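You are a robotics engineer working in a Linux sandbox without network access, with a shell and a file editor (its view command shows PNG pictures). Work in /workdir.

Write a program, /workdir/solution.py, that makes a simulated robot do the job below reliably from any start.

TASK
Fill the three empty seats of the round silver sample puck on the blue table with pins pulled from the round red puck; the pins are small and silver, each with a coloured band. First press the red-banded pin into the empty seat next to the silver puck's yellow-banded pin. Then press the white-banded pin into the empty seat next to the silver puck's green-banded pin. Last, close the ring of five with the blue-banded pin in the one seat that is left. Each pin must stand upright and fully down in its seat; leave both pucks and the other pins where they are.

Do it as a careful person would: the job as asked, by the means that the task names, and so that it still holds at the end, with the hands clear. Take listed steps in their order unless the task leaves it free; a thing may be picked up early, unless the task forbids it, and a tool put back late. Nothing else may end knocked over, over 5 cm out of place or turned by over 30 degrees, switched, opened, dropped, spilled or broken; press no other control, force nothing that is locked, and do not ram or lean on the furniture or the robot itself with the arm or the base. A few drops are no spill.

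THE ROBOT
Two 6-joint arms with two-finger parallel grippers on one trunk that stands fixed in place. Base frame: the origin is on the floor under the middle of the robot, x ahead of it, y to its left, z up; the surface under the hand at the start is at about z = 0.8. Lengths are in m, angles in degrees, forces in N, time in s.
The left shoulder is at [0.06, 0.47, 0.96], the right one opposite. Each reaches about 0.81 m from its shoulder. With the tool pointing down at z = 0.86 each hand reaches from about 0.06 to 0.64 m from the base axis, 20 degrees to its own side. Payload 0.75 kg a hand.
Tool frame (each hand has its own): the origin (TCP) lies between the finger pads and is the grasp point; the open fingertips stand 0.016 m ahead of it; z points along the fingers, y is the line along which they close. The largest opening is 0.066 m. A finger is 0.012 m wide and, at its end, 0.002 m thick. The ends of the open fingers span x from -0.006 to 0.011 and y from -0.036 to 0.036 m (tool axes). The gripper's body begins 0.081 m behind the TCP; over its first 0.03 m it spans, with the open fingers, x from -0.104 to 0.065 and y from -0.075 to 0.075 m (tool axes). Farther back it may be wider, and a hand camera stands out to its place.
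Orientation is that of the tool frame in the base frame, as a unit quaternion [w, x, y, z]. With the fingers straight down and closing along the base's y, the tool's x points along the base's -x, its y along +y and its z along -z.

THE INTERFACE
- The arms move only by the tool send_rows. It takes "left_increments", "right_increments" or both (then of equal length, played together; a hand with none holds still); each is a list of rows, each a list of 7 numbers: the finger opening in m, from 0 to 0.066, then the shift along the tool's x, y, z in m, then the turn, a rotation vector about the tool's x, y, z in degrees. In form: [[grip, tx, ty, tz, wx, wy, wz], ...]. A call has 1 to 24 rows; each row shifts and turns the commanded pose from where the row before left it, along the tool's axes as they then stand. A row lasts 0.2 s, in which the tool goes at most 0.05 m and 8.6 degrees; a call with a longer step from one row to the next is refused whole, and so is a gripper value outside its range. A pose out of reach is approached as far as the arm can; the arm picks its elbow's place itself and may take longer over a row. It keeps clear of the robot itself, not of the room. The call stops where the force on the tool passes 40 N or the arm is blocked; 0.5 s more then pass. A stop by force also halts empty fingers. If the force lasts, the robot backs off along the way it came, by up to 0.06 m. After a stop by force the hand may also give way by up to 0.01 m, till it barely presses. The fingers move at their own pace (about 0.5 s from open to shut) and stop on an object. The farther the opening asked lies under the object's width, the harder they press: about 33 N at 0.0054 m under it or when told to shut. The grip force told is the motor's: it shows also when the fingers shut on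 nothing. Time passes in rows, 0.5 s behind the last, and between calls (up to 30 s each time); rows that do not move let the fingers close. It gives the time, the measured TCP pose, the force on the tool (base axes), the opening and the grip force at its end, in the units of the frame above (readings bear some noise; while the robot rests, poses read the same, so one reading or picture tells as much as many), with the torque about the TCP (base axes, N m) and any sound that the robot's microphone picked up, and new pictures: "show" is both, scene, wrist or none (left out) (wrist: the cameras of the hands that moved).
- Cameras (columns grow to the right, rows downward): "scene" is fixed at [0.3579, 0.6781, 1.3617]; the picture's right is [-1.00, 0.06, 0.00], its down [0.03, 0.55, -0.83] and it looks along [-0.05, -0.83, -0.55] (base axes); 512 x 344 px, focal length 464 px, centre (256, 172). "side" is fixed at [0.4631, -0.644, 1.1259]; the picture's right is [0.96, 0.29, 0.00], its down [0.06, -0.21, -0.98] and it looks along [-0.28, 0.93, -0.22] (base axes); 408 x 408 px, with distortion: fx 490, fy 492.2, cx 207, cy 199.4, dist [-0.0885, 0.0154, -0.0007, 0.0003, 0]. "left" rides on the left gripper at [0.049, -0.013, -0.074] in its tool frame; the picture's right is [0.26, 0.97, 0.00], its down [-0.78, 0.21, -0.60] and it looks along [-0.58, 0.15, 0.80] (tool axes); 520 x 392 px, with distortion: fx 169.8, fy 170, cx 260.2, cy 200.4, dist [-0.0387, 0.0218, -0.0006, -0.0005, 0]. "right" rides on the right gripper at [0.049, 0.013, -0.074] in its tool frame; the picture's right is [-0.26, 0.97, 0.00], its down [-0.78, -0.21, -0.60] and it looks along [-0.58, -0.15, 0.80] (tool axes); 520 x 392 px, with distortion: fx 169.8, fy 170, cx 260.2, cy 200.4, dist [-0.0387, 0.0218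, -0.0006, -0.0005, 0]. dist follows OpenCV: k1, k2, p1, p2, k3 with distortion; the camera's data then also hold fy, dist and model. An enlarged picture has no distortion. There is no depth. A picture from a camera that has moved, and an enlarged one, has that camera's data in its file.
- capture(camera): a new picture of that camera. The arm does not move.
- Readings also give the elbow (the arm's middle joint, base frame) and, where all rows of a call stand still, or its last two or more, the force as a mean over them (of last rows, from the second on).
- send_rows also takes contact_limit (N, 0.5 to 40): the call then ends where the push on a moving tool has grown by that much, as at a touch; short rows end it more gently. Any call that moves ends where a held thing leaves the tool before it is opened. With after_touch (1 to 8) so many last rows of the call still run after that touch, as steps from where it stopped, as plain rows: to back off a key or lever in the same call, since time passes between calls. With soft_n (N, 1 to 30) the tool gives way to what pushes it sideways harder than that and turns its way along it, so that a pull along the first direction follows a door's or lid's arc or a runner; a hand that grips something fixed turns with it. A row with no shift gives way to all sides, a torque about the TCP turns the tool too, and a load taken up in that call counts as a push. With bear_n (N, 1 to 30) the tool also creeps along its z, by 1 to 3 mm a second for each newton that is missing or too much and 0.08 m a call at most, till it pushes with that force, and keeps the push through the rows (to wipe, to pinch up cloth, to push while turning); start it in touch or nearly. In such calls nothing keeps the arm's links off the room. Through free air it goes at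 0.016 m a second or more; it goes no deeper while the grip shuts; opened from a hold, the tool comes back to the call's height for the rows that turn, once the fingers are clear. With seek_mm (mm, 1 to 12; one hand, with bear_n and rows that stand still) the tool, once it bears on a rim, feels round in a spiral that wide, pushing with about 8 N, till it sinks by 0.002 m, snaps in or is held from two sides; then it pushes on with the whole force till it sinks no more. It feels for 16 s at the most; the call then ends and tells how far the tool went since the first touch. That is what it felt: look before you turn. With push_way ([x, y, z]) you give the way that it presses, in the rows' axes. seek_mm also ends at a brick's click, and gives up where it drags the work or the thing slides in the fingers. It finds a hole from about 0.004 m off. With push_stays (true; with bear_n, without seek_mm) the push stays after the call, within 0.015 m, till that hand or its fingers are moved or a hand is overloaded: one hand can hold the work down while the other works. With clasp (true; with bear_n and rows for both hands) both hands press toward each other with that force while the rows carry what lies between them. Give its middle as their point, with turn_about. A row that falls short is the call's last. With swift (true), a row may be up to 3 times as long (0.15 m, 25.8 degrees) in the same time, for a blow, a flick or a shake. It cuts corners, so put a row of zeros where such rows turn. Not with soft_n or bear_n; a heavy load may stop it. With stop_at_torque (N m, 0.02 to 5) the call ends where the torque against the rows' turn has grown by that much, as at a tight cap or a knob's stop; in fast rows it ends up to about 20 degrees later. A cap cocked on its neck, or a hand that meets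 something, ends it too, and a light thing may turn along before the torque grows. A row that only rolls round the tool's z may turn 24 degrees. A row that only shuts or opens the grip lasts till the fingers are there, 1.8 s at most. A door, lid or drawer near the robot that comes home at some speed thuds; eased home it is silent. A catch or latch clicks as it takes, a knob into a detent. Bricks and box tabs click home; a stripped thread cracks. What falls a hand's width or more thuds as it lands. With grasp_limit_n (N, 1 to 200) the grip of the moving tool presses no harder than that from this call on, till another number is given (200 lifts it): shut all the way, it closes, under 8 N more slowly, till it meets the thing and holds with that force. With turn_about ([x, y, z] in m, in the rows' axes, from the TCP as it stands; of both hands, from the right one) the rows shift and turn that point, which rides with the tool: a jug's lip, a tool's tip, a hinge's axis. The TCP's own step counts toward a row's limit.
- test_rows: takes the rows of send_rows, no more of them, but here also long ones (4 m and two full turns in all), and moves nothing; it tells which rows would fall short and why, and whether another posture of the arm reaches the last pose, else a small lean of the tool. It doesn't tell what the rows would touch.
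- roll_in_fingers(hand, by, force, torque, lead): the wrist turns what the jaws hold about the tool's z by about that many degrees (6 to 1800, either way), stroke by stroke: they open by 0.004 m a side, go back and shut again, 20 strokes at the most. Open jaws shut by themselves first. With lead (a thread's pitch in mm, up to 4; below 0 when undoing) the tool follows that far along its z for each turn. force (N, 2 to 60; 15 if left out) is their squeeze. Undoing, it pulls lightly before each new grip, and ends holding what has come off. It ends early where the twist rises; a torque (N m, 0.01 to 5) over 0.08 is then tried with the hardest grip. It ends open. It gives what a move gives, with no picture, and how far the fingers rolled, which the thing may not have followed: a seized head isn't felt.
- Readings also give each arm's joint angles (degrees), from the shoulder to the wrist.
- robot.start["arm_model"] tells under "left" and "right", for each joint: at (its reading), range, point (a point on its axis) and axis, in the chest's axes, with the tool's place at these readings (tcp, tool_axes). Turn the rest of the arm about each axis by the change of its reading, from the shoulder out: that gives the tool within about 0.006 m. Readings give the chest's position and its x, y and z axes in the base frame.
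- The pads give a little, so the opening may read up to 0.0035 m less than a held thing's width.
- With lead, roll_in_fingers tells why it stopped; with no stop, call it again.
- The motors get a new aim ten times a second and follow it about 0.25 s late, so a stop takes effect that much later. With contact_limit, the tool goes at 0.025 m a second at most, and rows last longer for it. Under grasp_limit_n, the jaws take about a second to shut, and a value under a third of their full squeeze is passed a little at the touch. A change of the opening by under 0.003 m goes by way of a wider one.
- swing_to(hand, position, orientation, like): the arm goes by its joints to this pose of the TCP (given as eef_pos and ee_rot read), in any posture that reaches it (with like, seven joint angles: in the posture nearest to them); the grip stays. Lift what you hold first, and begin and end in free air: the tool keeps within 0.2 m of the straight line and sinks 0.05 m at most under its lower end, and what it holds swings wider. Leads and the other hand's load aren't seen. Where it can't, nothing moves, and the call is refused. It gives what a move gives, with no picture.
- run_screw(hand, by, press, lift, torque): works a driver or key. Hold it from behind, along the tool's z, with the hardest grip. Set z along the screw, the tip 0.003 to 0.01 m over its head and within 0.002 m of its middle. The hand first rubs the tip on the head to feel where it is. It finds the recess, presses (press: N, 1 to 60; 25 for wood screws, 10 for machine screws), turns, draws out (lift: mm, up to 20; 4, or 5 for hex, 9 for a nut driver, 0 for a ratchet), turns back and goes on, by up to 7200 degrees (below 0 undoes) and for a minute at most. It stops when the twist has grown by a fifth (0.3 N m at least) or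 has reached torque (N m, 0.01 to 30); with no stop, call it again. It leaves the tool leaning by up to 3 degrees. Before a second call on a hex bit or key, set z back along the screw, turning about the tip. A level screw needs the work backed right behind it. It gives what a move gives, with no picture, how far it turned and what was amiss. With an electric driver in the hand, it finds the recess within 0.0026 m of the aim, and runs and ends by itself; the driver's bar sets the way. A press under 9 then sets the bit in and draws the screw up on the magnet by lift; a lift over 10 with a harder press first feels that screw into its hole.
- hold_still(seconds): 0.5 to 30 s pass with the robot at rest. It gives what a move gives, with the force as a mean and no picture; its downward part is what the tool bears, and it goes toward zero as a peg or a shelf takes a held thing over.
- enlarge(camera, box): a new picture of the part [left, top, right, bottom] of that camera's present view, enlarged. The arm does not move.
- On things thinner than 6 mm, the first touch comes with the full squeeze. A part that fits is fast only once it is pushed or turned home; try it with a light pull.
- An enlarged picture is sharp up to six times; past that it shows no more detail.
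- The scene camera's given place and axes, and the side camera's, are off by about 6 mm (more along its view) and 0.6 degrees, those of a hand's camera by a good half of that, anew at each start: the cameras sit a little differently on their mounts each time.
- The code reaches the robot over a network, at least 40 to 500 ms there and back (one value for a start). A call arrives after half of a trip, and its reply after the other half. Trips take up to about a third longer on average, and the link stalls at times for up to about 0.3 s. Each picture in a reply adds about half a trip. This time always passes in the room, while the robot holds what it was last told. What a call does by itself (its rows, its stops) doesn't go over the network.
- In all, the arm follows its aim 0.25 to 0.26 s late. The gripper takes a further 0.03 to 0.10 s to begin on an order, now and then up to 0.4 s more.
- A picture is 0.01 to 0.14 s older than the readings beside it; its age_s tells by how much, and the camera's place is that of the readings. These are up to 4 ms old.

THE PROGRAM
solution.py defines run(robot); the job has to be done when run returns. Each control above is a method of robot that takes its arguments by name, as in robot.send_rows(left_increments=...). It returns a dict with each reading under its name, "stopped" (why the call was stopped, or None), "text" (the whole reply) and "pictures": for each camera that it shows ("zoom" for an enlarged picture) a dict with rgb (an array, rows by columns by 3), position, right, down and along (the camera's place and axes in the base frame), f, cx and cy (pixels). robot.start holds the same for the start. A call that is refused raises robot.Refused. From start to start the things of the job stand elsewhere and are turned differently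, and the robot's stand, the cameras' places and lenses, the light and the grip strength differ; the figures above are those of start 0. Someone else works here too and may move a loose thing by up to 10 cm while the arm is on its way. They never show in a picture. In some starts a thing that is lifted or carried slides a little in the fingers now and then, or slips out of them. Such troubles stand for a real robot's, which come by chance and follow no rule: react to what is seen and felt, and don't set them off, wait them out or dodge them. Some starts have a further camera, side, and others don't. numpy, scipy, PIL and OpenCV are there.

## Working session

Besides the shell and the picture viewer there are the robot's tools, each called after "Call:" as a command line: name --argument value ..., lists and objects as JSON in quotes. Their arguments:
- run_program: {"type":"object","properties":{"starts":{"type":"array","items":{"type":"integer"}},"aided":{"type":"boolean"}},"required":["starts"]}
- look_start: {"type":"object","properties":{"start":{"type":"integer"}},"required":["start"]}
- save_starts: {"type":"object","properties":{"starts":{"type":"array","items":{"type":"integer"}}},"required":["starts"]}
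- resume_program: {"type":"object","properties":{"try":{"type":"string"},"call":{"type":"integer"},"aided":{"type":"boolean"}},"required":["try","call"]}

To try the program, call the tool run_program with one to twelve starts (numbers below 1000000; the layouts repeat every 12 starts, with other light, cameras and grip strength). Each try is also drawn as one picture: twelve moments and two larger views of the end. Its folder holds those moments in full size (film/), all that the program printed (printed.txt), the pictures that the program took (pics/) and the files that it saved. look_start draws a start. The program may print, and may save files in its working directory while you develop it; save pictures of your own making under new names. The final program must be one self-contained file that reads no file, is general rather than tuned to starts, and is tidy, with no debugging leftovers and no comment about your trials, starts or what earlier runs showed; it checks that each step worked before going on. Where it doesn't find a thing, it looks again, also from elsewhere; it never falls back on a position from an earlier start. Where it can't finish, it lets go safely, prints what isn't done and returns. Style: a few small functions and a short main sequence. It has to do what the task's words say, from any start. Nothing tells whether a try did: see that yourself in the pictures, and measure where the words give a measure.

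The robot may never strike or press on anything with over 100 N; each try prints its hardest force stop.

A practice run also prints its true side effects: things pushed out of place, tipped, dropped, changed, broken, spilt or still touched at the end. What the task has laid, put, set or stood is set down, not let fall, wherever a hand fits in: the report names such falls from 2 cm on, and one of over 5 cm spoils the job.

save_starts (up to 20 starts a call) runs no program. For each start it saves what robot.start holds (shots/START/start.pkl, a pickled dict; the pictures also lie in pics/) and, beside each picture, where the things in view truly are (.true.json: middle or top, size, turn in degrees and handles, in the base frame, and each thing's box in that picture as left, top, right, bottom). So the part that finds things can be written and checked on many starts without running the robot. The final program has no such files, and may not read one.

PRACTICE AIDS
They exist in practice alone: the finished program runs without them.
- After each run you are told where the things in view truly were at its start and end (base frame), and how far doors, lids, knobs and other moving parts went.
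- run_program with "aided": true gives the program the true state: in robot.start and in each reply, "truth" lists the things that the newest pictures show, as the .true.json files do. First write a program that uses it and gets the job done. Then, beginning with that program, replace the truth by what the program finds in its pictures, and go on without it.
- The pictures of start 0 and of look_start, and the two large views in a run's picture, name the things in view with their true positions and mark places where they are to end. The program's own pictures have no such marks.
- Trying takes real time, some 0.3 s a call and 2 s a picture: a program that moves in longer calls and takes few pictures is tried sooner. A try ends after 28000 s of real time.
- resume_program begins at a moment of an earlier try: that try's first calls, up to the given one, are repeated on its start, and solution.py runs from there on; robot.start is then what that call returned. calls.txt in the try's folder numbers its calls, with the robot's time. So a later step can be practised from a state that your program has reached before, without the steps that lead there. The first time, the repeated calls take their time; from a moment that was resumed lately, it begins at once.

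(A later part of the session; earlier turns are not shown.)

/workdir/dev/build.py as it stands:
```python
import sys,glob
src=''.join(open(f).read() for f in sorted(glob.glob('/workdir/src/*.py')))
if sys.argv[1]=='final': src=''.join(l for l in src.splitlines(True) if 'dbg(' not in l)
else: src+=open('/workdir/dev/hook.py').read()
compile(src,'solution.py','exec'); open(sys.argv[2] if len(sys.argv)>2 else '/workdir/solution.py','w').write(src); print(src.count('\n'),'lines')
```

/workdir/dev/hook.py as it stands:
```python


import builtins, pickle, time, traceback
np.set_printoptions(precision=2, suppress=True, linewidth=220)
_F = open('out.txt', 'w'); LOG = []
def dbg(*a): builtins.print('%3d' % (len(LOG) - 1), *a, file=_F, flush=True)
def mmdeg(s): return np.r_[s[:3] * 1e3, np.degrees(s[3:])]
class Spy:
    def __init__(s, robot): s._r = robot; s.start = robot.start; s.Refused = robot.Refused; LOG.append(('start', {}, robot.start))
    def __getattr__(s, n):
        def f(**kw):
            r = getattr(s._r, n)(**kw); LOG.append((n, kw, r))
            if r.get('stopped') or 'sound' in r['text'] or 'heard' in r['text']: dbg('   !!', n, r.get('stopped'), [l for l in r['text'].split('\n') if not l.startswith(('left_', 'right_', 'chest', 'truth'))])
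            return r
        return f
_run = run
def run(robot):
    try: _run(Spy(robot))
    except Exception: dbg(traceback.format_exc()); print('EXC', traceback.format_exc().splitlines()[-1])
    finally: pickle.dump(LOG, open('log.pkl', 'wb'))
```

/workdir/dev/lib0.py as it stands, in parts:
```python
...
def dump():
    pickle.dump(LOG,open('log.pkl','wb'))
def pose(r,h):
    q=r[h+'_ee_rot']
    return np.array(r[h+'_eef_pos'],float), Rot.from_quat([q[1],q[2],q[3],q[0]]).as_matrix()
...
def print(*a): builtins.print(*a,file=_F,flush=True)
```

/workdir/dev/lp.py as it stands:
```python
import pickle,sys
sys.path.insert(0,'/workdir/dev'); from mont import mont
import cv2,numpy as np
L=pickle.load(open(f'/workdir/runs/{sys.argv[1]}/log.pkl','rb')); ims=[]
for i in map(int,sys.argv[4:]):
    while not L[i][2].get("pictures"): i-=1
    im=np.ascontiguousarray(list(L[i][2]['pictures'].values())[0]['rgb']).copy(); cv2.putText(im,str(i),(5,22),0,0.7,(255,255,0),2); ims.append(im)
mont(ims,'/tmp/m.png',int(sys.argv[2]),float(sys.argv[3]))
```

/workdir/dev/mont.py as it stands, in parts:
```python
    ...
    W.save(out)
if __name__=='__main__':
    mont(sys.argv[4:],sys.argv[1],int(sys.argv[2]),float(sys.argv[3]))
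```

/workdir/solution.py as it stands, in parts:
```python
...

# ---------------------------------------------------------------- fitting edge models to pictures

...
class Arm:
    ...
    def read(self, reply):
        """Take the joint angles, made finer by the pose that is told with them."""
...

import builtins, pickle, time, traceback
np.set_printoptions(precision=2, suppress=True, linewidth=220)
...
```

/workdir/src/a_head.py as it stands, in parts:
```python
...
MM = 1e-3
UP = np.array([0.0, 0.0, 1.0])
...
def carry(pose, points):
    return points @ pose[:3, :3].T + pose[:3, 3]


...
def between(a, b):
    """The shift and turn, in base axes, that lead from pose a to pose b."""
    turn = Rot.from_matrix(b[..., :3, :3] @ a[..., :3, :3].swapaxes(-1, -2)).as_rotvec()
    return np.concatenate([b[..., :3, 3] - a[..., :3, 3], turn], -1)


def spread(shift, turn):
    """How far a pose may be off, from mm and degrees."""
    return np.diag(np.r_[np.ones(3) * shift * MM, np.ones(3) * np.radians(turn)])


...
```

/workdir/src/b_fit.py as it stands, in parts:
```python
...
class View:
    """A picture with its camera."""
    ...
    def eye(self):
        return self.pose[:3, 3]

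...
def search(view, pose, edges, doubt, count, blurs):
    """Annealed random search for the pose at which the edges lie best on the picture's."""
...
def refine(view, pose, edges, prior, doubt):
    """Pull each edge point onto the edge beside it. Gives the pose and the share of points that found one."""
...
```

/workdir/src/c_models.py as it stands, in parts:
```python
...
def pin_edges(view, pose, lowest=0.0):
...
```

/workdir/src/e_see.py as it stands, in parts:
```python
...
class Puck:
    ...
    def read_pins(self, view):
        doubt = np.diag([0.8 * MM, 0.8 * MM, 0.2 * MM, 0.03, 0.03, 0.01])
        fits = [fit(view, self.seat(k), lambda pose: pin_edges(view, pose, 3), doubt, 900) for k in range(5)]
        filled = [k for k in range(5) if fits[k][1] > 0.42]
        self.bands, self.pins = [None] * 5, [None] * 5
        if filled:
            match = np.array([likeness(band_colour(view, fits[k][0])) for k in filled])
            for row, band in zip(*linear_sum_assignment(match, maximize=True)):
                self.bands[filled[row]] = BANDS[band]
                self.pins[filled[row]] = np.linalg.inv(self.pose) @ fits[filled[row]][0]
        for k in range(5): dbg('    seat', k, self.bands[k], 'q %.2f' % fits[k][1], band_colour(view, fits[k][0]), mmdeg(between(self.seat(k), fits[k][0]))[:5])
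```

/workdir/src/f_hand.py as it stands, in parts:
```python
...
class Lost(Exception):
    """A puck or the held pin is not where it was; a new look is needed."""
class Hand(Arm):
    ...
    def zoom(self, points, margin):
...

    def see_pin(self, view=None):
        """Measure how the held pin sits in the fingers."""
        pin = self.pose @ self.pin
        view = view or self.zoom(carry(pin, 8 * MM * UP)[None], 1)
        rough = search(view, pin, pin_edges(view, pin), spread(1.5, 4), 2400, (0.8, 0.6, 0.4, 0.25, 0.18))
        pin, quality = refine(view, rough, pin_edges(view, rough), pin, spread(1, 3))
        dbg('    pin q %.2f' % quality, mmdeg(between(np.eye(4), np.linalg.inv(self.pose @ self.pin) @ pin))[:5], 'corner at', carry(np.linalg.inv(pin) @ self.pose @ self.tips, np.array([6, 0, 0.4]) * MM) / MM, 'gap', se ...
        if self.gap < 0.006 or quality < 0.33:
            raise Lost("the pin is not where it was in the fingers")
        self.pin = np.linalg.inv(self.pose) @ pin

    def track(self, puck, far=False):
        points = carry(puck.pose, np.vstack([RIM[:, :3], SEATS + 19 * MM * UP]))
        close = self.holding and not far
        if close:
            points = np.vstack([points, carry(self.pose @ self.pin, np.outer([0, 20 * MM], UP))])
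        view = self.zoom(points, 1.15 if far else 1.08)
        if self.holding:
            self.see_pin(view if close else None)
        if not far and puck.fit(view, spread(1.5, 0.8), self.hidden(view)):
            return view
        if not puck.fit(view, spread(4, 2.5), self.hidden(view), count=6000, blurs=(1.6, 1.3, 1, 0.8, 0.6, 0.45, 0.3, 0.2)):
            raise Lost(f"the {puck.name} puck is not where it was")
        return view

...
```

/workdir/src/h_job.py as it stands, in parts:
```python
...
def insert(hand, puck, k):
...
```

```bash
cd /workdir && for r in 0 2 3 5 6 8 9 10 11 19; do echo "--- $r: settle steps $(grep -c 'settle at' runs/015_start$r/out.txt) lost $(grep -c Lost runs/015_start$r/out.txt)"; grep "pin q" runs/015_start$r/out.txt | sed 's/.*corner at \[//; s/\] gap.*//' | awk '{printf "%.1f,%.1f ", $1, $3}'; echo; done
```

```text
--- 0: settle steps 37 lost 0
-2.5,3.4 -2.7,3.6 -2.8,3.8 -2.9,3.8 -2.8,3.7 -2.8,3.7 -2.9,3.7 -3.1,4.1 -2.5,4.6 0.2,3.3 0.2,3.4 0.3,3.2 0.2,3.4 0.2,3.3 0.3,3.2 0.3,3.2 0.4,3.0 0.5,2.9 0.6,2.9 0.6,2.8 0.6,2.8 0.6,2.7 0.6,2.8 0.6,2.7 0.6,2.7 0.6,2.8 0.6,2.8 0.7,2.6 0.6,2.9 0.6,3.0 -1.5,3.5 -1.6,3.6 -1.6,3.6 -1.6,3.6 -1.6,3.6 -1.6,3.7 -1.8,3.9 -2.0,4.0 -2.1,4.1 
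--- 2: settle steps 43 lost 0
0.6,3.2 0.7,3.1 0.5,3.3 0.6,3.3 0.7,3.3 0.7,3.4 0.6,3.4 0.3,3.5 0.1,3.6 -0.2,2.9 -0.1,3.0 -0.2,3.1 -0.1,3.1 0.0,3.1 0.0,3.0 0.0,3.0 0.2,2.9 0.1,3.0 -0.1,3.0 0.0,3.1 -0.8,3.6 -0.9,3.7 -1.0,3.8 -1.0,3.9 -0.9,3.9 -1.1,4.0 -1.0,4.0 -1.0,4.0 -0.9,4.0 -0.8,3.9 -0.9,4.0 -1.0,4.0 -1.0,4.0 -1.3,4.1 -1.4,4.1 
--- 3: settle steps 24 lost 0
-0.1,2.7 -0.1,2.8 -0.1,2.9 -0.1,2.9 -0.1,2.8 -0.3,2.9 -0.4,3.0 -0.6,3.1 -0.6,3.2 -0.1,3.0 0.2,2.9 -2.1,2.6 -1.9,2.4 -1.9,2.4 -1.9,2.4 -1.8,2.3 -1.9,2.4 -2.1,2.6 -2.0,2.6 -2.1,2.7 -2.1,2.6 -2.1,2.7 -2.1,2.6 -2.1,2.7 -2.1,2.7 
--- 5: settle steps 31 lost 0
-1.2,3.7 -1.2,3.7 -1.0,3.5 -0.9,3.4 -0.8,3.3 -1.2,3.7 -1.4,4.0 -1.5,4.1 -1.7,4.2 -1.8,4.3 -1.8,4.4 -1.9,3.0 -1.9,3.0 -1.7,2.8 -1.6,2.7 -1.6,2.6 -1.7,2.7 -1.8,2.8 -1.9,2.9 -1.6,2.9 -1.7,2.9 -0.7,4.1 -0.8,4.2 -0.6,4.0 -0.4,3.8 -0.3,3.7 -0.6,3.9 -0.7,4.0 -0.8,4.1 -0.9,4.2 -0.9,4.2 -0.8,4.2 -0.8,4.3 -0.8,4.1 
--- 6: settle steps 29 lost 0
-1.2,2.8 -1.2,2.9 -0.9,4.0 -1.2,4.4 -1.2,4.5 -1.3,4.5 -1.4,4.6 -1.4,4.6 -1.4,4.7 -1.4,4.6 -1.4,4.6 -1.2,4.4 -1.2,4.4 -0.2,2.5 -0.1,2.4 -1.3,2.4 -1.4,2.5 -1.4,2.6 -1.8,2.8 -1.9,3.0 -1.9,3.2 -2.0,3.2 -1.2,3.0 -1.1,2.9 -1.1,2.9 -1.1,2.9 -1.1,2.9 -1.1,2.9 -1.3,3.0 -1.4,3.1 -1.3,3.1 -1.3,3.1 
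--- 8: settle steps 35 lost 0
-0.7,2.6 -0.8,2.8 -1.0,3.0 -1.0,3.0 -1.2,3.2 -1.4,3.2 -1.1,3.0 -1.2,3.1 -1.1,3.0 -1.0,3.5 -1.0,3.5 -1.0,3.6 -0.9,3.6 -0.8,3.6 -0.9,3.8 -0.9,3.7 -0.6,3.7 -0.6,3.7 -0.8,3.7 -1.0,3.8 -1.1,3.8 0.4,2.9 0.5,2.9 0.6,2.9 0.6,3.0 0.6,2.9 0.6,2.9 0.7,2.9 0.6,2.9 0.6,2.9 0.8,2.8 0.6,2.9 0.4,3.0 0.3,3.1 0.1,3.2 0.1,3.2 
--- 9: settle steps 29 lost 0
-0.6,2.4 -0.5,2.3 -0.3,3.0 -0.4,3.2 -0.4,3.2 -0.6,3.3 -0.6,3.4 -0.7,3.4 -0.4,3.2 -0.5,3.2 -1.9,2.3 -1.7,2.0 -1.7,2.0 -1.6,2.0 -1.6,1.9 -1.8,2.2 -1.9,2.4 -2.0,2.5 -2.1,2.7 -2.2,2.8 -2.4,2.9 -1.4,2.2 -1.4,2.1 -1.4,2.1 -1.4,2.1 -1.4,2.1 -1.6,2.3 -1.8,2.5 -2.0,2.8 -2.1,2.9 -1.6,2.7 -1.2,2.8 
--- 10: settle steps 23 lost 0
-0.2,2.7 -0.2,2.8 -0.4,3.0 -0.7,3.2 -0.6,3.1 -0.7,3.3 -0.6,3.2 -0.6,3.1 0.4,3.1 0.4,3.0 0.4,3.1 0.4,3.1 0.5,3.1 0.3,3.2 0.0,3.3 -0.2,3.4 0.0,3.4 0.1,3.3 -0.3,3.1 -0.0,2.9 0.2,2.8 0.2,2.7 0.3,2.7 0.1,2.8 -0.1,2.9 0.0,3.0 0.7,3.8 
--- 11: settle steps 27 lost 0
-1.4,2.5 -1.7,3.0 -1.1,3.6 -1.4,3.9 -1.4,3.9 -1.4,3.9 -1.4,3.9 -1.5,4.0 -1.6,4.1 -0.9,2.8 -0.7,2.7 -0.4,2.3 -0.3,2.1 -0.1,1.9 -0.4,2.1 -0.4,2.1 2.0,4.1 2.6,4.2 -0.2,3.5 -0.3,3.6 -0.2,3.5 -0.1,3.4 -0.1,3.2 -0.2,3.3 -0.2,3.4 -0.2,3.4 -0.3,3.5 -0.4,3.5 0.3,3.9 -0.2,3.4 
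--- 19: settle steps 43 lost 0
-0.7,3.1 -0.7,3.1 -0.7,3.2 -0.8,3.3 -0.8,3.3 -0.8,3.3 -0.7,3.3 -0.8,3.2 -0.7,3.2 -0.7,3.3 -0.8,3.3 -0.5,4.2 -0.4,4.1 -0.4,4.1 -0.5,4.2 -0.5,4.2 -0.3,4.1 -0.6,4.2 -0.8,4.2 -0.8,3.0 -0.5,3.0 -0.6,3.1 -0.7,3.2 -0.7,3.1 -0.4,3.1 -0.4,3.1 0.9,4.3 1.3,4.3 0.1,3.0 -0.1,3.0 -0.3,3.0 -0.3,3.0 0.6,4.5 0.6,4.4 0.4,3.2 0.6,3.1 0.6,3.2 0.5,3.3 0.7,3.2 0.7,3.2 0.7,3.2 0.4,3.3 0.3,3.4 
```

```bash
cd /workdir && python3 dev/lp.py 015_start3 2 1.0 10 112 && cp /tmp/m.png /tmp/m1.png; python3 - <<'E'
import glob,re,numpy as np
f=[];e=[]
for p in glob.glob('runs/01[45]_*/out.txt'):
    for l in open(p):
        m=re.search(r'seat \d (\w+) q ([\d.]+)',l)
        if m: (e if m[1]=='None' else f).append((float(m[2]),m[1],p[5:-8],l[:3]))
print(sorted(f)[:14]); print(sorted(e)[-14:])
q=[]
for p in glob.glob('runs/01[45]_*/out.txt'):
    for l in open(p):
        m=re.search(r'fit (\w+) q ([\d.]+)',l)
        if m: q.append((float(m[2]),m[1],p[5:-8],l[:3]))
print(sorted(q)[:14])
q=[]
for p in glob.glob('runs/01[45]_*/out.txt'):
    for l in open(p):
        m=re.search(r'pin q ([\d.]+)',l)
        if m: q.append((float(m[1]),p[5:-8],l[:3]))
print(sorted(q)[:14])
E
```

```text
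[(0.42, 'white', '015_start19', '134'), (0.43, 'yellow', '015_start3', ' 57'), (0.44, 'yellow', '015_start3', ' 32'), (0.46, 'white', '014_start4', '128'), (0.47, 'white', '014_start4', '106'), (0.48, 'white', '014_start4', '149'), (0.48, 'white', '015_start19', '156'), (0.49, 'yellow', '015_start3', ' 81'), (0.5, 'yellow', '014_start4', ' 10'), (0.5, 'yellow', '014_start4', ' 32'), (0.5, 'yellow', '015_start0', ' 32'), (0.51, 'green', '014_start4', ' 55'), (0.51, 'green', '014_start4', ' 81'), (0.51, 'yellow', '015_start0', ' 53')]
[(0.25, 'None', '014_start4', ' 81'), (0.25, 'None', '014_start4', '109'), (0.25, 'None', '015_start10', ' 10'), (0.25, 'None', '015_start19', ' 34'), (0.25, 'None', '015_start2', ' 38'), (0.25, 'None', '015_start5', ' 10'), (0.25, 'None', '015_start5', ' 57'), (0.25, 'None', '015_start6', ' 83'), (0.26, 'None', '015_start0', ' 56'), (0.26, 'None', '015_start5', '102'), (0.26, 'None', '015_start5', '124'), (0.27, 'None', '015_start5', ' 57'), (0.28, 'None', '015_start9', ' 32'), (0.42, 'None', '015_start3', '112')]
[(0.51, 'red', '015_start10', ' 12'), (0.52, 'red', '015_start10', ' 51'), (0.52, 'red', '015_start10', ' 96'), (0.53, 'red', '015_start6', ' 12'), (0.54, 'red', '014_start4', ' 64'), (0.54, 'red', '014_start4', ' 68'), (0.54, 'red', '014_start4', ' 72'), (0.54, 'red', '015_start10', ' 19'), (0.54, 'red', '015_start3', ' 59'), (0.55, 'red', '014_start4', ' 70'), (0.55, 'red', '015_start10', ' 13'), (0.55, 'red', '015_start19', ' 12'), (0.55, 'red', '015_start3', ' 12'), (0.55, 'red', '015_start6', ' 63')]
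[(0.38, '015_start19', '113'), (0.38, '015_start19', '127'), (0.39, '015_start19', '125'), (0.41, '015_start19', '115'), (0.44, '015_start11', ' 87'), (0.44, '015_start11', ' 89'), (0.44, '015_start3', ' 74'), (0.46, '015_start11', ' 68'), (0.47, '015_start10', ' 77'), (0.47, '015_start10', '130'), (0.48, '015_start10', ' 71'), (0.48, '015_start10', ' 74'), (0.48, '015_start10', '128'), (0.48, '015_start9', ' 80')]
```

View /tmp/m1.png

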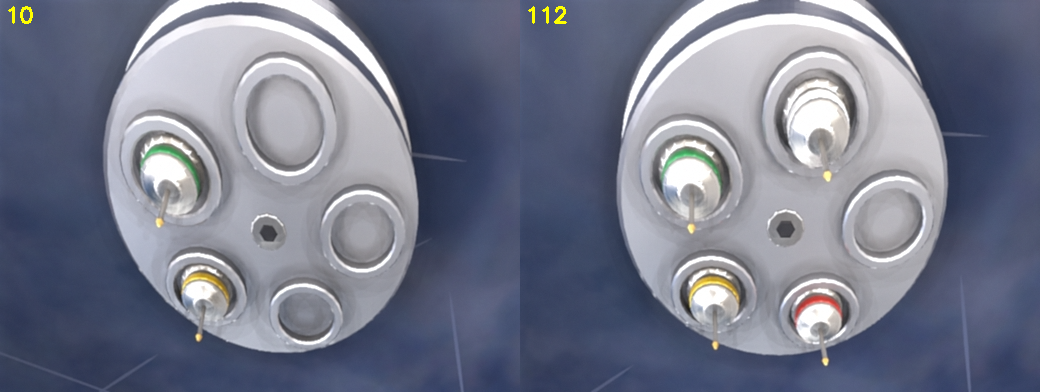

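```bash
cd /workdir && grep -E "pin q|settle|pressed|survey|==" runs/015_start11/out.txt | sed -n 28,56p | cut -c1-130; echo; grep -E "pin q|settle|pressed|survey|==" runs/015_start19/out.txt | awk '$1>=105 && $1<=135' | cut -c1-130; python3 dev/lp.py 015_start19 2 1.0 111 113 125 127
```

```text
 64   settle at [1.08 0.83 2.58] miss 0.83 
 66   settle at [ 0.27  1.01 -0.41] miss 1.10 dipped
 68     pin q 0.46 [-0.21  1.17  0.24 -0.22 -0.27] corner at [-0.93 -0.11  2.82] gap 0.009
 70     pin q 0.59 [-0.26 -0.01  0.12  0.08  1.62] corner at [-0.74 -0.1   2.68] gap 0.009
 75     pin q 0.55 [-0.28 -0.09  0.37 -0.31 -0.57] corner at [-0.44 -0.02  2.32] gap 0.009
 75   survey silver ['green', 'yellow', 'red', None, None] [462.24 212.7  821.76] lean 3.4
 78     pin q 0.55 [-0.13 -0.01  0.2   0.29 -0.3 ] corner at [-0.3   0.01  2.12] gap 0.009
 81     pin q 0.56 [-0.16 -0.01  0.18 -0.   -0.08] corner at [-0.14  0.01  1.94] gap 0.009
 81   settle at [-1.48  1.14 23.5 ] miss 6.91 
 83     pin q 0.56 [ 0.25  0.02 -0.11  0.47 -0.43] corner at [-0.38  0.02  2.06] gap 0.009
 83   settle at [2.42 1.38 8.83] miss 1.19 
 85     pin q 0.55 [ 0.04  0.12 -0.05  0.53 -0.22] corner at [-0.41 -0.09  2.11] gap 0.009
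 85   settle at [0.42 0.19 5.47] miss 0.52 
 87     pin q 0.44 [-2.12  0.5  -2.12  0.39 -4.42] corner at [ 2.03 -0.56  4.09] gap 0.009
 87   settle at [-2.04  1.59 -1.73] miss 1.99 dipped
 89     pin q 0.44 [-0.52  0.22 -0.11  0.65 -0.53] corner at [ 2.58 -0.73  4.19] gap 0.009
 89   pressed [-1.79  1.47 -2.09]
 96   survey silver ['green', 'yellow', 'red', None, 'white'] [462.23 208.96 821.58] lean 3.3
 99   survey red ['blue', 'green', 'yellow', None, None] [431.81  13.52 822.52] lean 3.2
 99 == blue left tilt 21 cost 0.0
103   settle at [ 0.81  1.85 20.27] miss 3.62 
105   settle at [ 2.1   1.12 11.  ] miss 0.67 
107   settle at [1.09 0.39 3.98] miss 0.21 
109   settle at [0.57 0.2  0.03] miss 0.59 dipped
111     pin q 0.56 [ 0.31  0.61  0.86 -0.66  0.08] corner at [-0.24 -0.04  3.46] gap 0.009
113     pin q 0.53 [ 0.06 -0.01 -0.1   0.01  0.08] corner at [-0.3  -0.03  3.56] gap 0.009
118     pin q 0.55 [-0.09 -0.01  0.09  0.02 -0.04] corner at [-0.21 -0.02  3.47] gap 0.009
118   survey silver ['green', 'yellow', 'red', None, 'white'] [462.47 210.35 820.9 ] lean 3.3
121     pin q 0.57 [-0.04  0.02  0.1   0.38 -0.33] corner at [-0.15 -0.01  3.37] gap 0.009

107     pin q 0.52 [-0.07  0.03  0.06 -0.05 -0.29] corner at [-0.65  0.15  3.13] gap 0.009
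107   settle at [ 1.3  -3.23 26.92] miss 4.16 
109     pin q 0.52 [-0.28  0.07  0.02 -0.23  0.58] corner at [-0.4   0.07  3.11] gap 0.0089
109   settle at [ 2.57 -1.98 13.16] miss 1.49 
111     pin q 0.54 [ 0.07 -0.06  0.05 -0.38 -0.47] corner at [-0.44  0.11  3.07] gap 0.009
111   settle at [0.97 0.56 7.95] miss 0.87 
113     pin q 0.38 [-1.13  0.11 -1.28 -0.84 -2.18] corner at [ 0.86 -0.06  4.32] gap 0.009
113   settle at [ 0.09 -1.25  1.69] miss 1.29 
115     pin q 0.41 [-0.57 -0.41  0.09 -1.4   1.11] corner at [1.34 0.25 4.26] gap 0.009
115   settle at [-1.08 -1.77  1.73] miss 2.03 
117     pin q 0.55 [1.18 0.26 1.27 1.87 2.2 ] corner at [0.05 0.08 3.  ] gap 0.009
117   settle at [0.42 1.77 4.74] miss 1.88 
119     pin q 0.54 [ 0.17 -0.02 -0.02  0.11 -0.66] corner at [-0.09  0.11  3.02] gap 0.009
119   settle at [0.42 0.43 5.78] miss 0.70 
121     pin q 0.54 [ 0.25  0.01 -0.03  0.08 -0.41] corner at [-0.32  0.11  3.05] gap 0.009
121   settle at [ 1.23 -0.53  6.51] miss 0.43 
123     pin q 0.53 [ 0.03  0.03  0.04  0.15 -1.13] corner at [-0.29  0.09  3.01] gap 0.0089
123   settle at [ 1.23 -1.45  3.15] miss 1.74 dipped
125     pin q 0.39 [-0.86 -0.39 -1.45 -2.2  -0.95] corner at [0.64 0.31 4.47] gap 0.0089
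125   settle at [-0.6  -0.75  1.49] miss 0.89 
127     pin q 0.38 [ 0.11 -0.25  0.04 -0.8  -0.36] corner at [0.56 0.49 4.43] gap 0.0089
127   pressed [-0.12 -1.46  1.45]
134   survey silver ['green', 'yellow', 'red', None, 'white'] [531.07  91.34 828.26] lean 6.8
```

View /tmp/m.png

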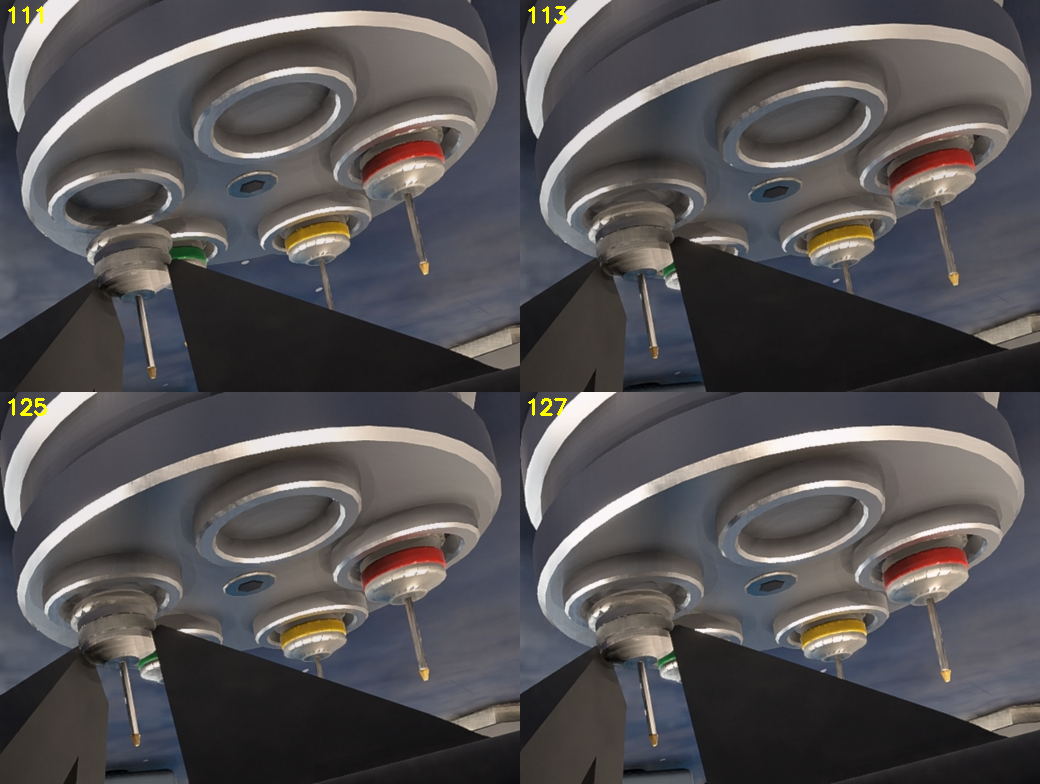

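```bash
cd /workdir && ls runs/015_start19 | head -20; nproc; free -g | head -2; cp solution.py dev/sol015.py
cat > dev/rep.py <<'E'
"""replay a logged run through a solution file; collect see_pin calls"""
import pickle,sys,os,numpy as np,importlib.util
def load(path):
    src=open(path).read().split('import builtins, pickle')[0]
    g={'dbg':lambda *a:None,'mmdeg':lambda s:np.r_[s[:3]*1e3,np.degrees(s[3:])],'__name__':'sol'}
    exec(compile(src,path,'exec'),g); return g
class Fake:
    class Refused(Exception): pass
    def __init__(s,L): s.L=L; s.i=0; s.start=L[0][2]
    def __getattr__(s,n):
        def f(**kw):
            s.i+=1; assert s.L[s.i][0]==n,(s.i,n,s.L[s.i][0]); return s.L[s.i][2]
        return f
if __name__=='__main__':
    run=sys.argv[2]; g=load(sys.argv[1]); L=pickle.load(open(f'/workdir/runs/{run}/log.pkl','rb')); F=Fake(L); out=[]
    H=g['Hand']; old=H.see_pin
    def see(s,view=None):
        prior=s.pin.copy(); old(s,view)
        out.append(dict(i=F.i,pic=L[F.i][2]['pictures']['zoom'],cam=s.lens.pose.copy(),pose=s.pose.copy(),prior=prior,post=s.pin.copy(),close=view is not None,tips=s.tips.copy(),gap=s.gap))
    H.see_pin=see
    try: g['run'](F)
    except Exception as e: print(run,repr(e))
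    pickle.dump(out,open(f'/tmp/pins_{run}.pkl','wb')); print(run,len(out),F.i,len(L))
E
for r in 0 2 3 5 6 8 9 10 11 19; do OMP_NUM_THREADS=1 python3 dev/rep.py dev/sol015.py 015_start$r & done; OMP_NUM_THREADS=1 python3 dev/rep.py dev/sol015.py 014_start4; wait
```

```text
calls.txt
film
film.png
log.pkl
out.txt
pics
printed.txt
solution.py
2
               total        used        free      shared  buff/cache   available
Mem:               3           0           3           0           0           3
015_start3 Trouble("the silver puck's yellow and green pins are not seen")
015_start3 25 112 113
Still running in the background as job /tmp/bash_jobs.1000/95888aa254f4 (pid 3480).
```

```bash
cd /workdir && cat /tmp/bash_jobs.1000/95888aa254f4/stdout | tail -11; cat > dev/pf.py <<'E'
import sys,glob,pickle,numpy as np,time
sys.path.insert(0,'/workdir/dev'); from rep import load
np.set_printoptions(precision=2,suppress=True,linewidth=200)
g=load('/workdir/dev/sol015.py'); globals().update(g)
res=[]
for p in sorted(glob.glob('/tmp/pins_*.pkl')):
    D=pickle.load(open(p,'rb')); ref=None; cur=None; last=-9
    for d in D:
        if not d['close']: ref=d['post']; cur=ref; continue
        v=View(d['pic']); v.pose=d['cam']; P=d['pose']
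        pin=P@cur
        loc,ql=refine(v,pin,pin_edges(v,pin),pin,spread(0.15,1))
        free=P@d['post']; _,qf=refine(v,free,pin_edges(v,free),pin,spread(1,3))
        e=lambda a: mmdeg(between(np.eye(4),np.linalg.inv(P@ref)@a))[:5]
        # drift by reference
        res.append((p[10:-4],d['i'],ql,qf,e(loc),e(free)))
        cur=np.linalg.inv(P)@loc
        if np.linalg.norm(e(free)[:3])>0.8 or abs(ql-qf)>0.03 or np.linalg.norm(e(loc)[:3])>0.6: print(p[10:-4],d['i'],'%.2f %.2f'%(ql,qf),e(loc),e(free))
pickle.dump(res,open('/tmp/pf.pkl','wb'))
print(len(res),np.std([r[4] for r in res],0),np.std([r[5] for r in res],0))
E
python3 dev/pf.py
```

```text
015_start3 25 112 113
015_start11 30 146 147
014_start4 30 150 151
015_start10 27 138 139
015_start9 32 150 151
015_start5 34 154 155
015_start6 32 150 151
015_start0 39 166 167
015_start8 36 163 164
015_start2 35 178 179
015_start19 43 179 180
014_start4 48 0.45 0.58 [ 0.11  0.04  0.06  0.04 -0.16] [ 0.49  0.07  0.04  0.17 -1.71]
015_start0 46 0.48 0.48 [-0.    0.05 -0.03 -0.02 -0.16] [-0.34  0.02 -0.85 -0.08 -0.05]
015_start0 111 0.55 0.56 [ 0.06 -0.02  0.15 -0.13 -1.63] [-0.38 -0.1   0.71 -0.18 -2.12]
015_start10 130 0.51 0.47 [ 0.01 -0.05 -0.03 -0.83  0.33] [-0.37 -0.17 -1.16 -1.8  -1.2 ]
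015_start11 87 0.46 0.45 [ 0.01  0.01 -0.01  0.44 -0.4 ] [-1.8   0.68 -2.3   1.39 -5.07]
015_start11 89 0.49 0.44 [-0.02  0.03 -0.03  0.53 -0.56] [-2.31  0.9  -2.45  2.04 -5.61]
015_start11 136 0.55 0.51 [ 0.07 -0.03  0.01 -0.45 -1.13] [-0.31  0.08 -0.7   0.17 -0.81]
015_start19 54 0.43 0.62 [ 0.   -0.07  0.06  0.09  0.3 ] [-0.37  0.06 -0.89  0.58 -0.  ]
015_start19 56 0.44 0.64 [-0.   -0.08  0.06  0.29  0.41] [-0.48  0.12 -0.85  0.81  0.01]
015_start19 58 0.44 0.65 [-0.   -0.06  0.04  0.33  0.55] [-0.46  0.12 -0.83  0.83 -0.25]
015_start19 60 0.42 0.63 [ 0.   -0.05  0.04  0.35  0.68] [-0.35  0.16 -0.88  1.03 -0.15]
015_start19 62 0.44 0.63 [-0.   -0.05  0.03  0.6   0.63] [-0.37  0.2  -0.87  1.36 -0.2 ]
015_start19 64 0.46 0.64 [-0.01 -0.05  0.01  0.59  0.74] [-0.56  0.15 -0.83  1.03 -0.05]
015_start19 66 0.45 0.60 [ 0.01 -0.05  0.04  0.62  0.73] [-0.16  0.2  -0.91  1.3  -0.5 ]
015_start19 68 0.42 0.60 [ 0.01 -0.04  0.03  0.66  0.78] [ 0.08  0.17 -0.91  1.19 -1.37]
015_start19 113 0.51 0.38 [-0.03  0.01  0.01 -0.5  -0.07] [-1.35  0.1  -1.21 -1.46 -2.07]
015_start19 115 0.53 0.44 [-0.03  0.01  0.   -0.51  0.02] [-1.92 -0.3  -1.14 -2.86 -0.97]
015_start19 125 0.55 0.37 [-0.07 -0.02 -0.02 -0.74 -0.26] [-1.14 -0.37 -1.33 -2.85 -1.92]
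015_start19 127 0.53 0.37 [-0.07 -0.03 -0.02 -0.69 -0.21] [-1.03 -0.62 -1.27 -3.65 -2.28]
015_start5 42 0.59 0.60 [ 0.03 -0.04 -0.03  0.01 -0.17] [ 0.58  0.   -0.71 -0.42  0.4 ]
015_start5 44 0.60 0.61 [ 0.06 -0.05 -0.03 -0.17 -0.41] [ 0.74 -0.01 -0.83 -0.93  0.07]
015_start5 46 0.59 0.59 [ 0.1  -0.07 -0.03 -0.09 -0.54] [ 0.86 -0.01 -0.94 -0.63  0.09]
015_start5 48 0.54 0.55 [ 0.1  -0.06 -0.04 -0.36 -0.6 ] [ 1.05 -0.04 -1.05 -1.31 -0.61]
015_start5 50 0.59 0.59 [ 0.09 -0.05 -0.05 -0.46 -0.67] [ 0.95 -0.   -1.13 -1.27  0.24]
015_start5 138 0.62 0.63 [ 0.06  0.02 -0.    0.39 -0.67] [ 0.63  0.17 -0.47  0.82 -1.23]
015_start5 140 0.62 0.63 [ 0.09  0.03  0.02  0.38 -0.7 ] [ 0.7   0.14 -0.49  0.41 -0.99]
015_start6 44 0.57 0.61 [ 0.07  0.01  0.02 -0.29 -0.89] [ 0.36 -0.07 -0.11 -0.71 -2.39]
015_start6 95 0.62 0.63 [ 0.05 -0.07  0.   -0.62 -0.11] [ 0.51 -0.23 -0.57 -1.03 -0.08]
015_start6 97 0.61 0.61 [ 0.06 -0.09  0.01 -0.84  0.  ] [ 0.57 -0.28 -0.59 -1.32  0.22]
015_start9 91 0.56 0.57 [ 0.03 -0.09 -0.02  0.21 -0.12] [ 0.52 -0.25 -0.83  0.23  0.54]
015_start9 93 0.53 0.54 [ 0.02 -0.11 -0.04  0.31 -0.4 ] [ 0.62 -0.26 -0.85  0.42 -0.18]
015_start9 95 0.51 0.52 [ 0.05 -0.09 -0.03  0.14 -0.44] [ 0.77 -0.3  -0.96 -0.12 -0.35]
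015_start9 136 0.56 0.56 [ 0.05 -0.03  0.    0.07 -0.27] [ 0.68 -0.12 -0.68  0.19 -0.48]
015_start9 138 0.57 0.57 [ 0.06 -0.03  0.    0.13 -0.31] [ 0.74 -0.14 -0.76  0.34 -0.22]
015_start9 142 0.53 0.51 [ 0.01 -0.04 -0.04  0.13 -0.44] [-0.33 -0.25 -0.74 -0.06  2.78]
203 [0.04 0.03 0.05 0.37 0.54] [0.43 0.14 0.44 0.78 1.  ]
```

```bash
cd /workdir && cat > /tmp/e.py <<'E'
import sys; sys.path.insert(0,'/workdir/dev'); from ed import *
sub('e_see.py','fits[k][1] > 0.42','fits[k][1] > 0.345')
cut('f_hand.py','    def see_pin','    def track','''    def see_pin(self, view=None):
        """Measure how the held pin sits in the fingers. Before a busy background a change has to be plain."""
        margin, before = 0.05 if view else 0, self.pose @ self.pin
        view = view or self.zoom(carry(before, 8 * MM * UP)[None], 1)
        pin, quality = refine(view, before, pin_edges(view, before), before, spread(0.15, 1))
        rough = search(view, before, pin_edges(view, before), spread(1.5, 4), 2400, (0.8, 0.6, 0.4, 0.25, 0.18))
        slid, better = refine(view, rough, pin_edges(view, rough), before, spread(1, 3))
        if better > quality + margin:
            pin, quality = slid, better
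        dbg('    pin q %.2f' % quality, mmdeg(between(np.eye(4), np.linalg.inv(self.pose @ self.pin) @ pin))[:5], 'corner at', carry(np.linalg.inv(pin) @ self.pose @ self.tips, np.array([6, 0, 0.4]) * MM) / MM, 'gap', self.gap)
        if self.gap < 0.006 or quality < 0.33:
            raise Lost("the pin is not where it was in the fingers")
        self.pin = np.linalg.inv(self.pose) @ pin

''')
E
python3 /tmp/e.py; python3 dev/build.py dev
cat > dev/mv.py <<'E'
import pickle,sys,numpy as np,re
np.set_printoptions(precision=1,suppress=True)
for run in sys.argv[1:]:
    L=pickle.load(open(f'/workdir/runs/{run}/log.pkl','rb')); last={}
    txt={}
    for l in open(f'/workdir/runs/{run}/out.txt'):
        if re.search('settle at|pressed|survey|coarse',l): txt[int(l[:4])]=l[4:70].strip()
    for i,(n,kw,r) in enumerate(L):
        for t in r.get('truth') or []:
            if t['name'].endswith('sample puck') and 'seat' not in t['name']:
                p=np.r_[np.array(t['middle'][:2])*1e3,t.get('turn',t.get('turned',0))]
                if t['name'] in last and np.abs(p-last[t['name']]).max()>1.1: print(run,i,t['name'][:6],p-last[t['name']],txt.get(i,''))
                last[t['name']]=p
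E
python3 - <<'E'
import pickle
L=pickle.load(open('/workdir/runs/015_start0/log.pkl','rb')); print(L[10][2]['truth'][:2]); print(L[11][2].get('truth'))
E
```

```text
805 lines
[{'name': 'red sample pin', 'centre': [0.37, -0.071, 0.831], 'size': [0.012, 0.012, 0.018], 'yaw': -90.0, 'tilt': 0, 'foot_top_z': [0.822, 0.84]}, {'name': 'seat of the silver sample puck', 'top': [0.456, 0.213, 0.822], 'size': [0.014, 0.014], 'yaw': -90.0}]
[{'name': 'red sample pin', 'centre': [0.37, -0.071, 0.831], 'size': [0.012, 0.012, 0.018], 'yaw': -90.0, 'tilt': 0, 'foot_top_z': [0.822, 0.84]}, {'name': 'seat of the silver sample puck', 'top': [0.456, 0.213, 0.822], 'size': [0.014, 0.014], 'yaw': -90.0}, {'name': 'white sample pin', 'centre': [0.35, -0.056, 0.831], 'size': [0.012, 0.012, 0.018], 'yaw': -90.0, 'tilt': 0, 'foot_top_z': [0.822, 0.84]}, {'name': 'seat of the silver sample puck', 'top': [0.424, 0.19, 0.822], 'size': [0.014, 0.014], 'yaw': -90.0}, {'name': 'blue sample pin', 'centre': [0.39, -0.056, 0.831], 'size': [0.012, 0.012, 0.018], 'yaw': -90.0, 'tilt': 0, 'foot_top_z': [0.822, 0.84]}, {'name': 'seat of the silver sample puck', 'top': [0.432, 0.213, 0.822], 'size': [0.014, 0.014], 'yaw': -90.0}, {'name': 'green sample pin', 'centre': [0.382, -0.033, 0.831], 'size': [0.012, 0.012, 0.018], 'yaw': -90.0, 'tilt': 0, 'foot_top_z': [0.822, 0.84]}, {'name': 'yellow sample pin', 'centre': [0.358, -0.033, 0.831], 'size': [0.012, 0.012, 0.018], 'yaw': -90.0, 'tilt': 0, 'foot_top_z': [0.822, 0.84]}, {'name': 'red sample puck', 'centre': [0.37, -0.05, 0.812], 'size': [0.067, 0.067, 0.025], 'yaw': -90.0, 'tilt': 0, 'foot_top_z': [0.8, 0.825]}, {'name': 'green sample pin', 'centre': [0.444, 0.175, 0.831], 'size': [0.012, 0.012, 0.018], 'yaw': -90.0, 'tilt': 0, 'foot_top_z': [0.822, 0.84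]}, {'name': 'yellow sample pin', 'centre': [0.464, 0.19, 0.831], 'size': [0.012, 0.012, 0.018], 'yaw': -90.0, 'tilt': 0, 'foot_top_z': [0.822, 0.84]}, {'name': 'silver sample puck', 'centre': [0.444, 0.196, 0.812], 'size': [0.067, 0.067, 0.025], 'yaw': -90.0, 'tilt': 0, 'foot_top_z': [0.8, 0.825]}, {'name': 'tool head', 'centre': [0.655, -0.204, 0.825], 'size': [0.066, 0.057, 0.185], 'yaw': 147.0, 'tilt': 83, 'foot_top_z': [0.776, 0.873]}, {'name': 'x-ray lamp', 'centre': [0.614, -0.5, 0.885], 'size': [0.05, 0.05, 0.171], 'yaw': -90.0, 'tilt': 0, 'foot_top_z': [0.8, 0.971]}, {'name': 'right shutter lamp', 'centre': [0.599, -0.576, 0.885], 'size': [0.05, 0.05, 0.171], 'yaw': -90.0, 'tilt': 0, 'foot_top_z': [0.8, 0.971]}, {'name': 'scan button', 'centre': [0.788, -0.1, 0.863], 'handles': [[0.788, -0.1, 0.868]], 'moves': 'slides', 'axis': [0.0, 0.0, -1.0], 'now': -0.0, 'shut_open': [0.0, 0.003]}]
```

```bash
cd /workdir && sed -i "s/t\['middle'\]/t['centre']/; s/t.get('turn',t.get('turned',0))/t['yaw']/" dev/mv.py && python3 dev/mv.py 014_start4 015_start{0,11,8,10,9}
```

```text
014_start4 24 red sa [-2.  0.  5.] 
014_start4 144 silver [-2. -3.  1.] 
015_start0 24 red sa [0. 1. 2.] 
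015_start0 136 red sa [ 0. -1.  2.] 
015_start0 155 silver [-2.  0. -2.] 
015_start0 160 silver [-2. -3.  4.] 
015_start11 24 red sa [-2.  0.  2.] 
015_start11 67 red sa [ 2.  0. -1.] 
015_start11 91 silver [ 1. -2. -4.] 
015_start8 90 silver [ 0. -1. -2.] 
015_start10 108 red sa [-1. -1.  5.] 
015_start9 24 red sa [-1.  0.  2.] 
015_start9 116 red sa [-1. -2.  2.] 
```

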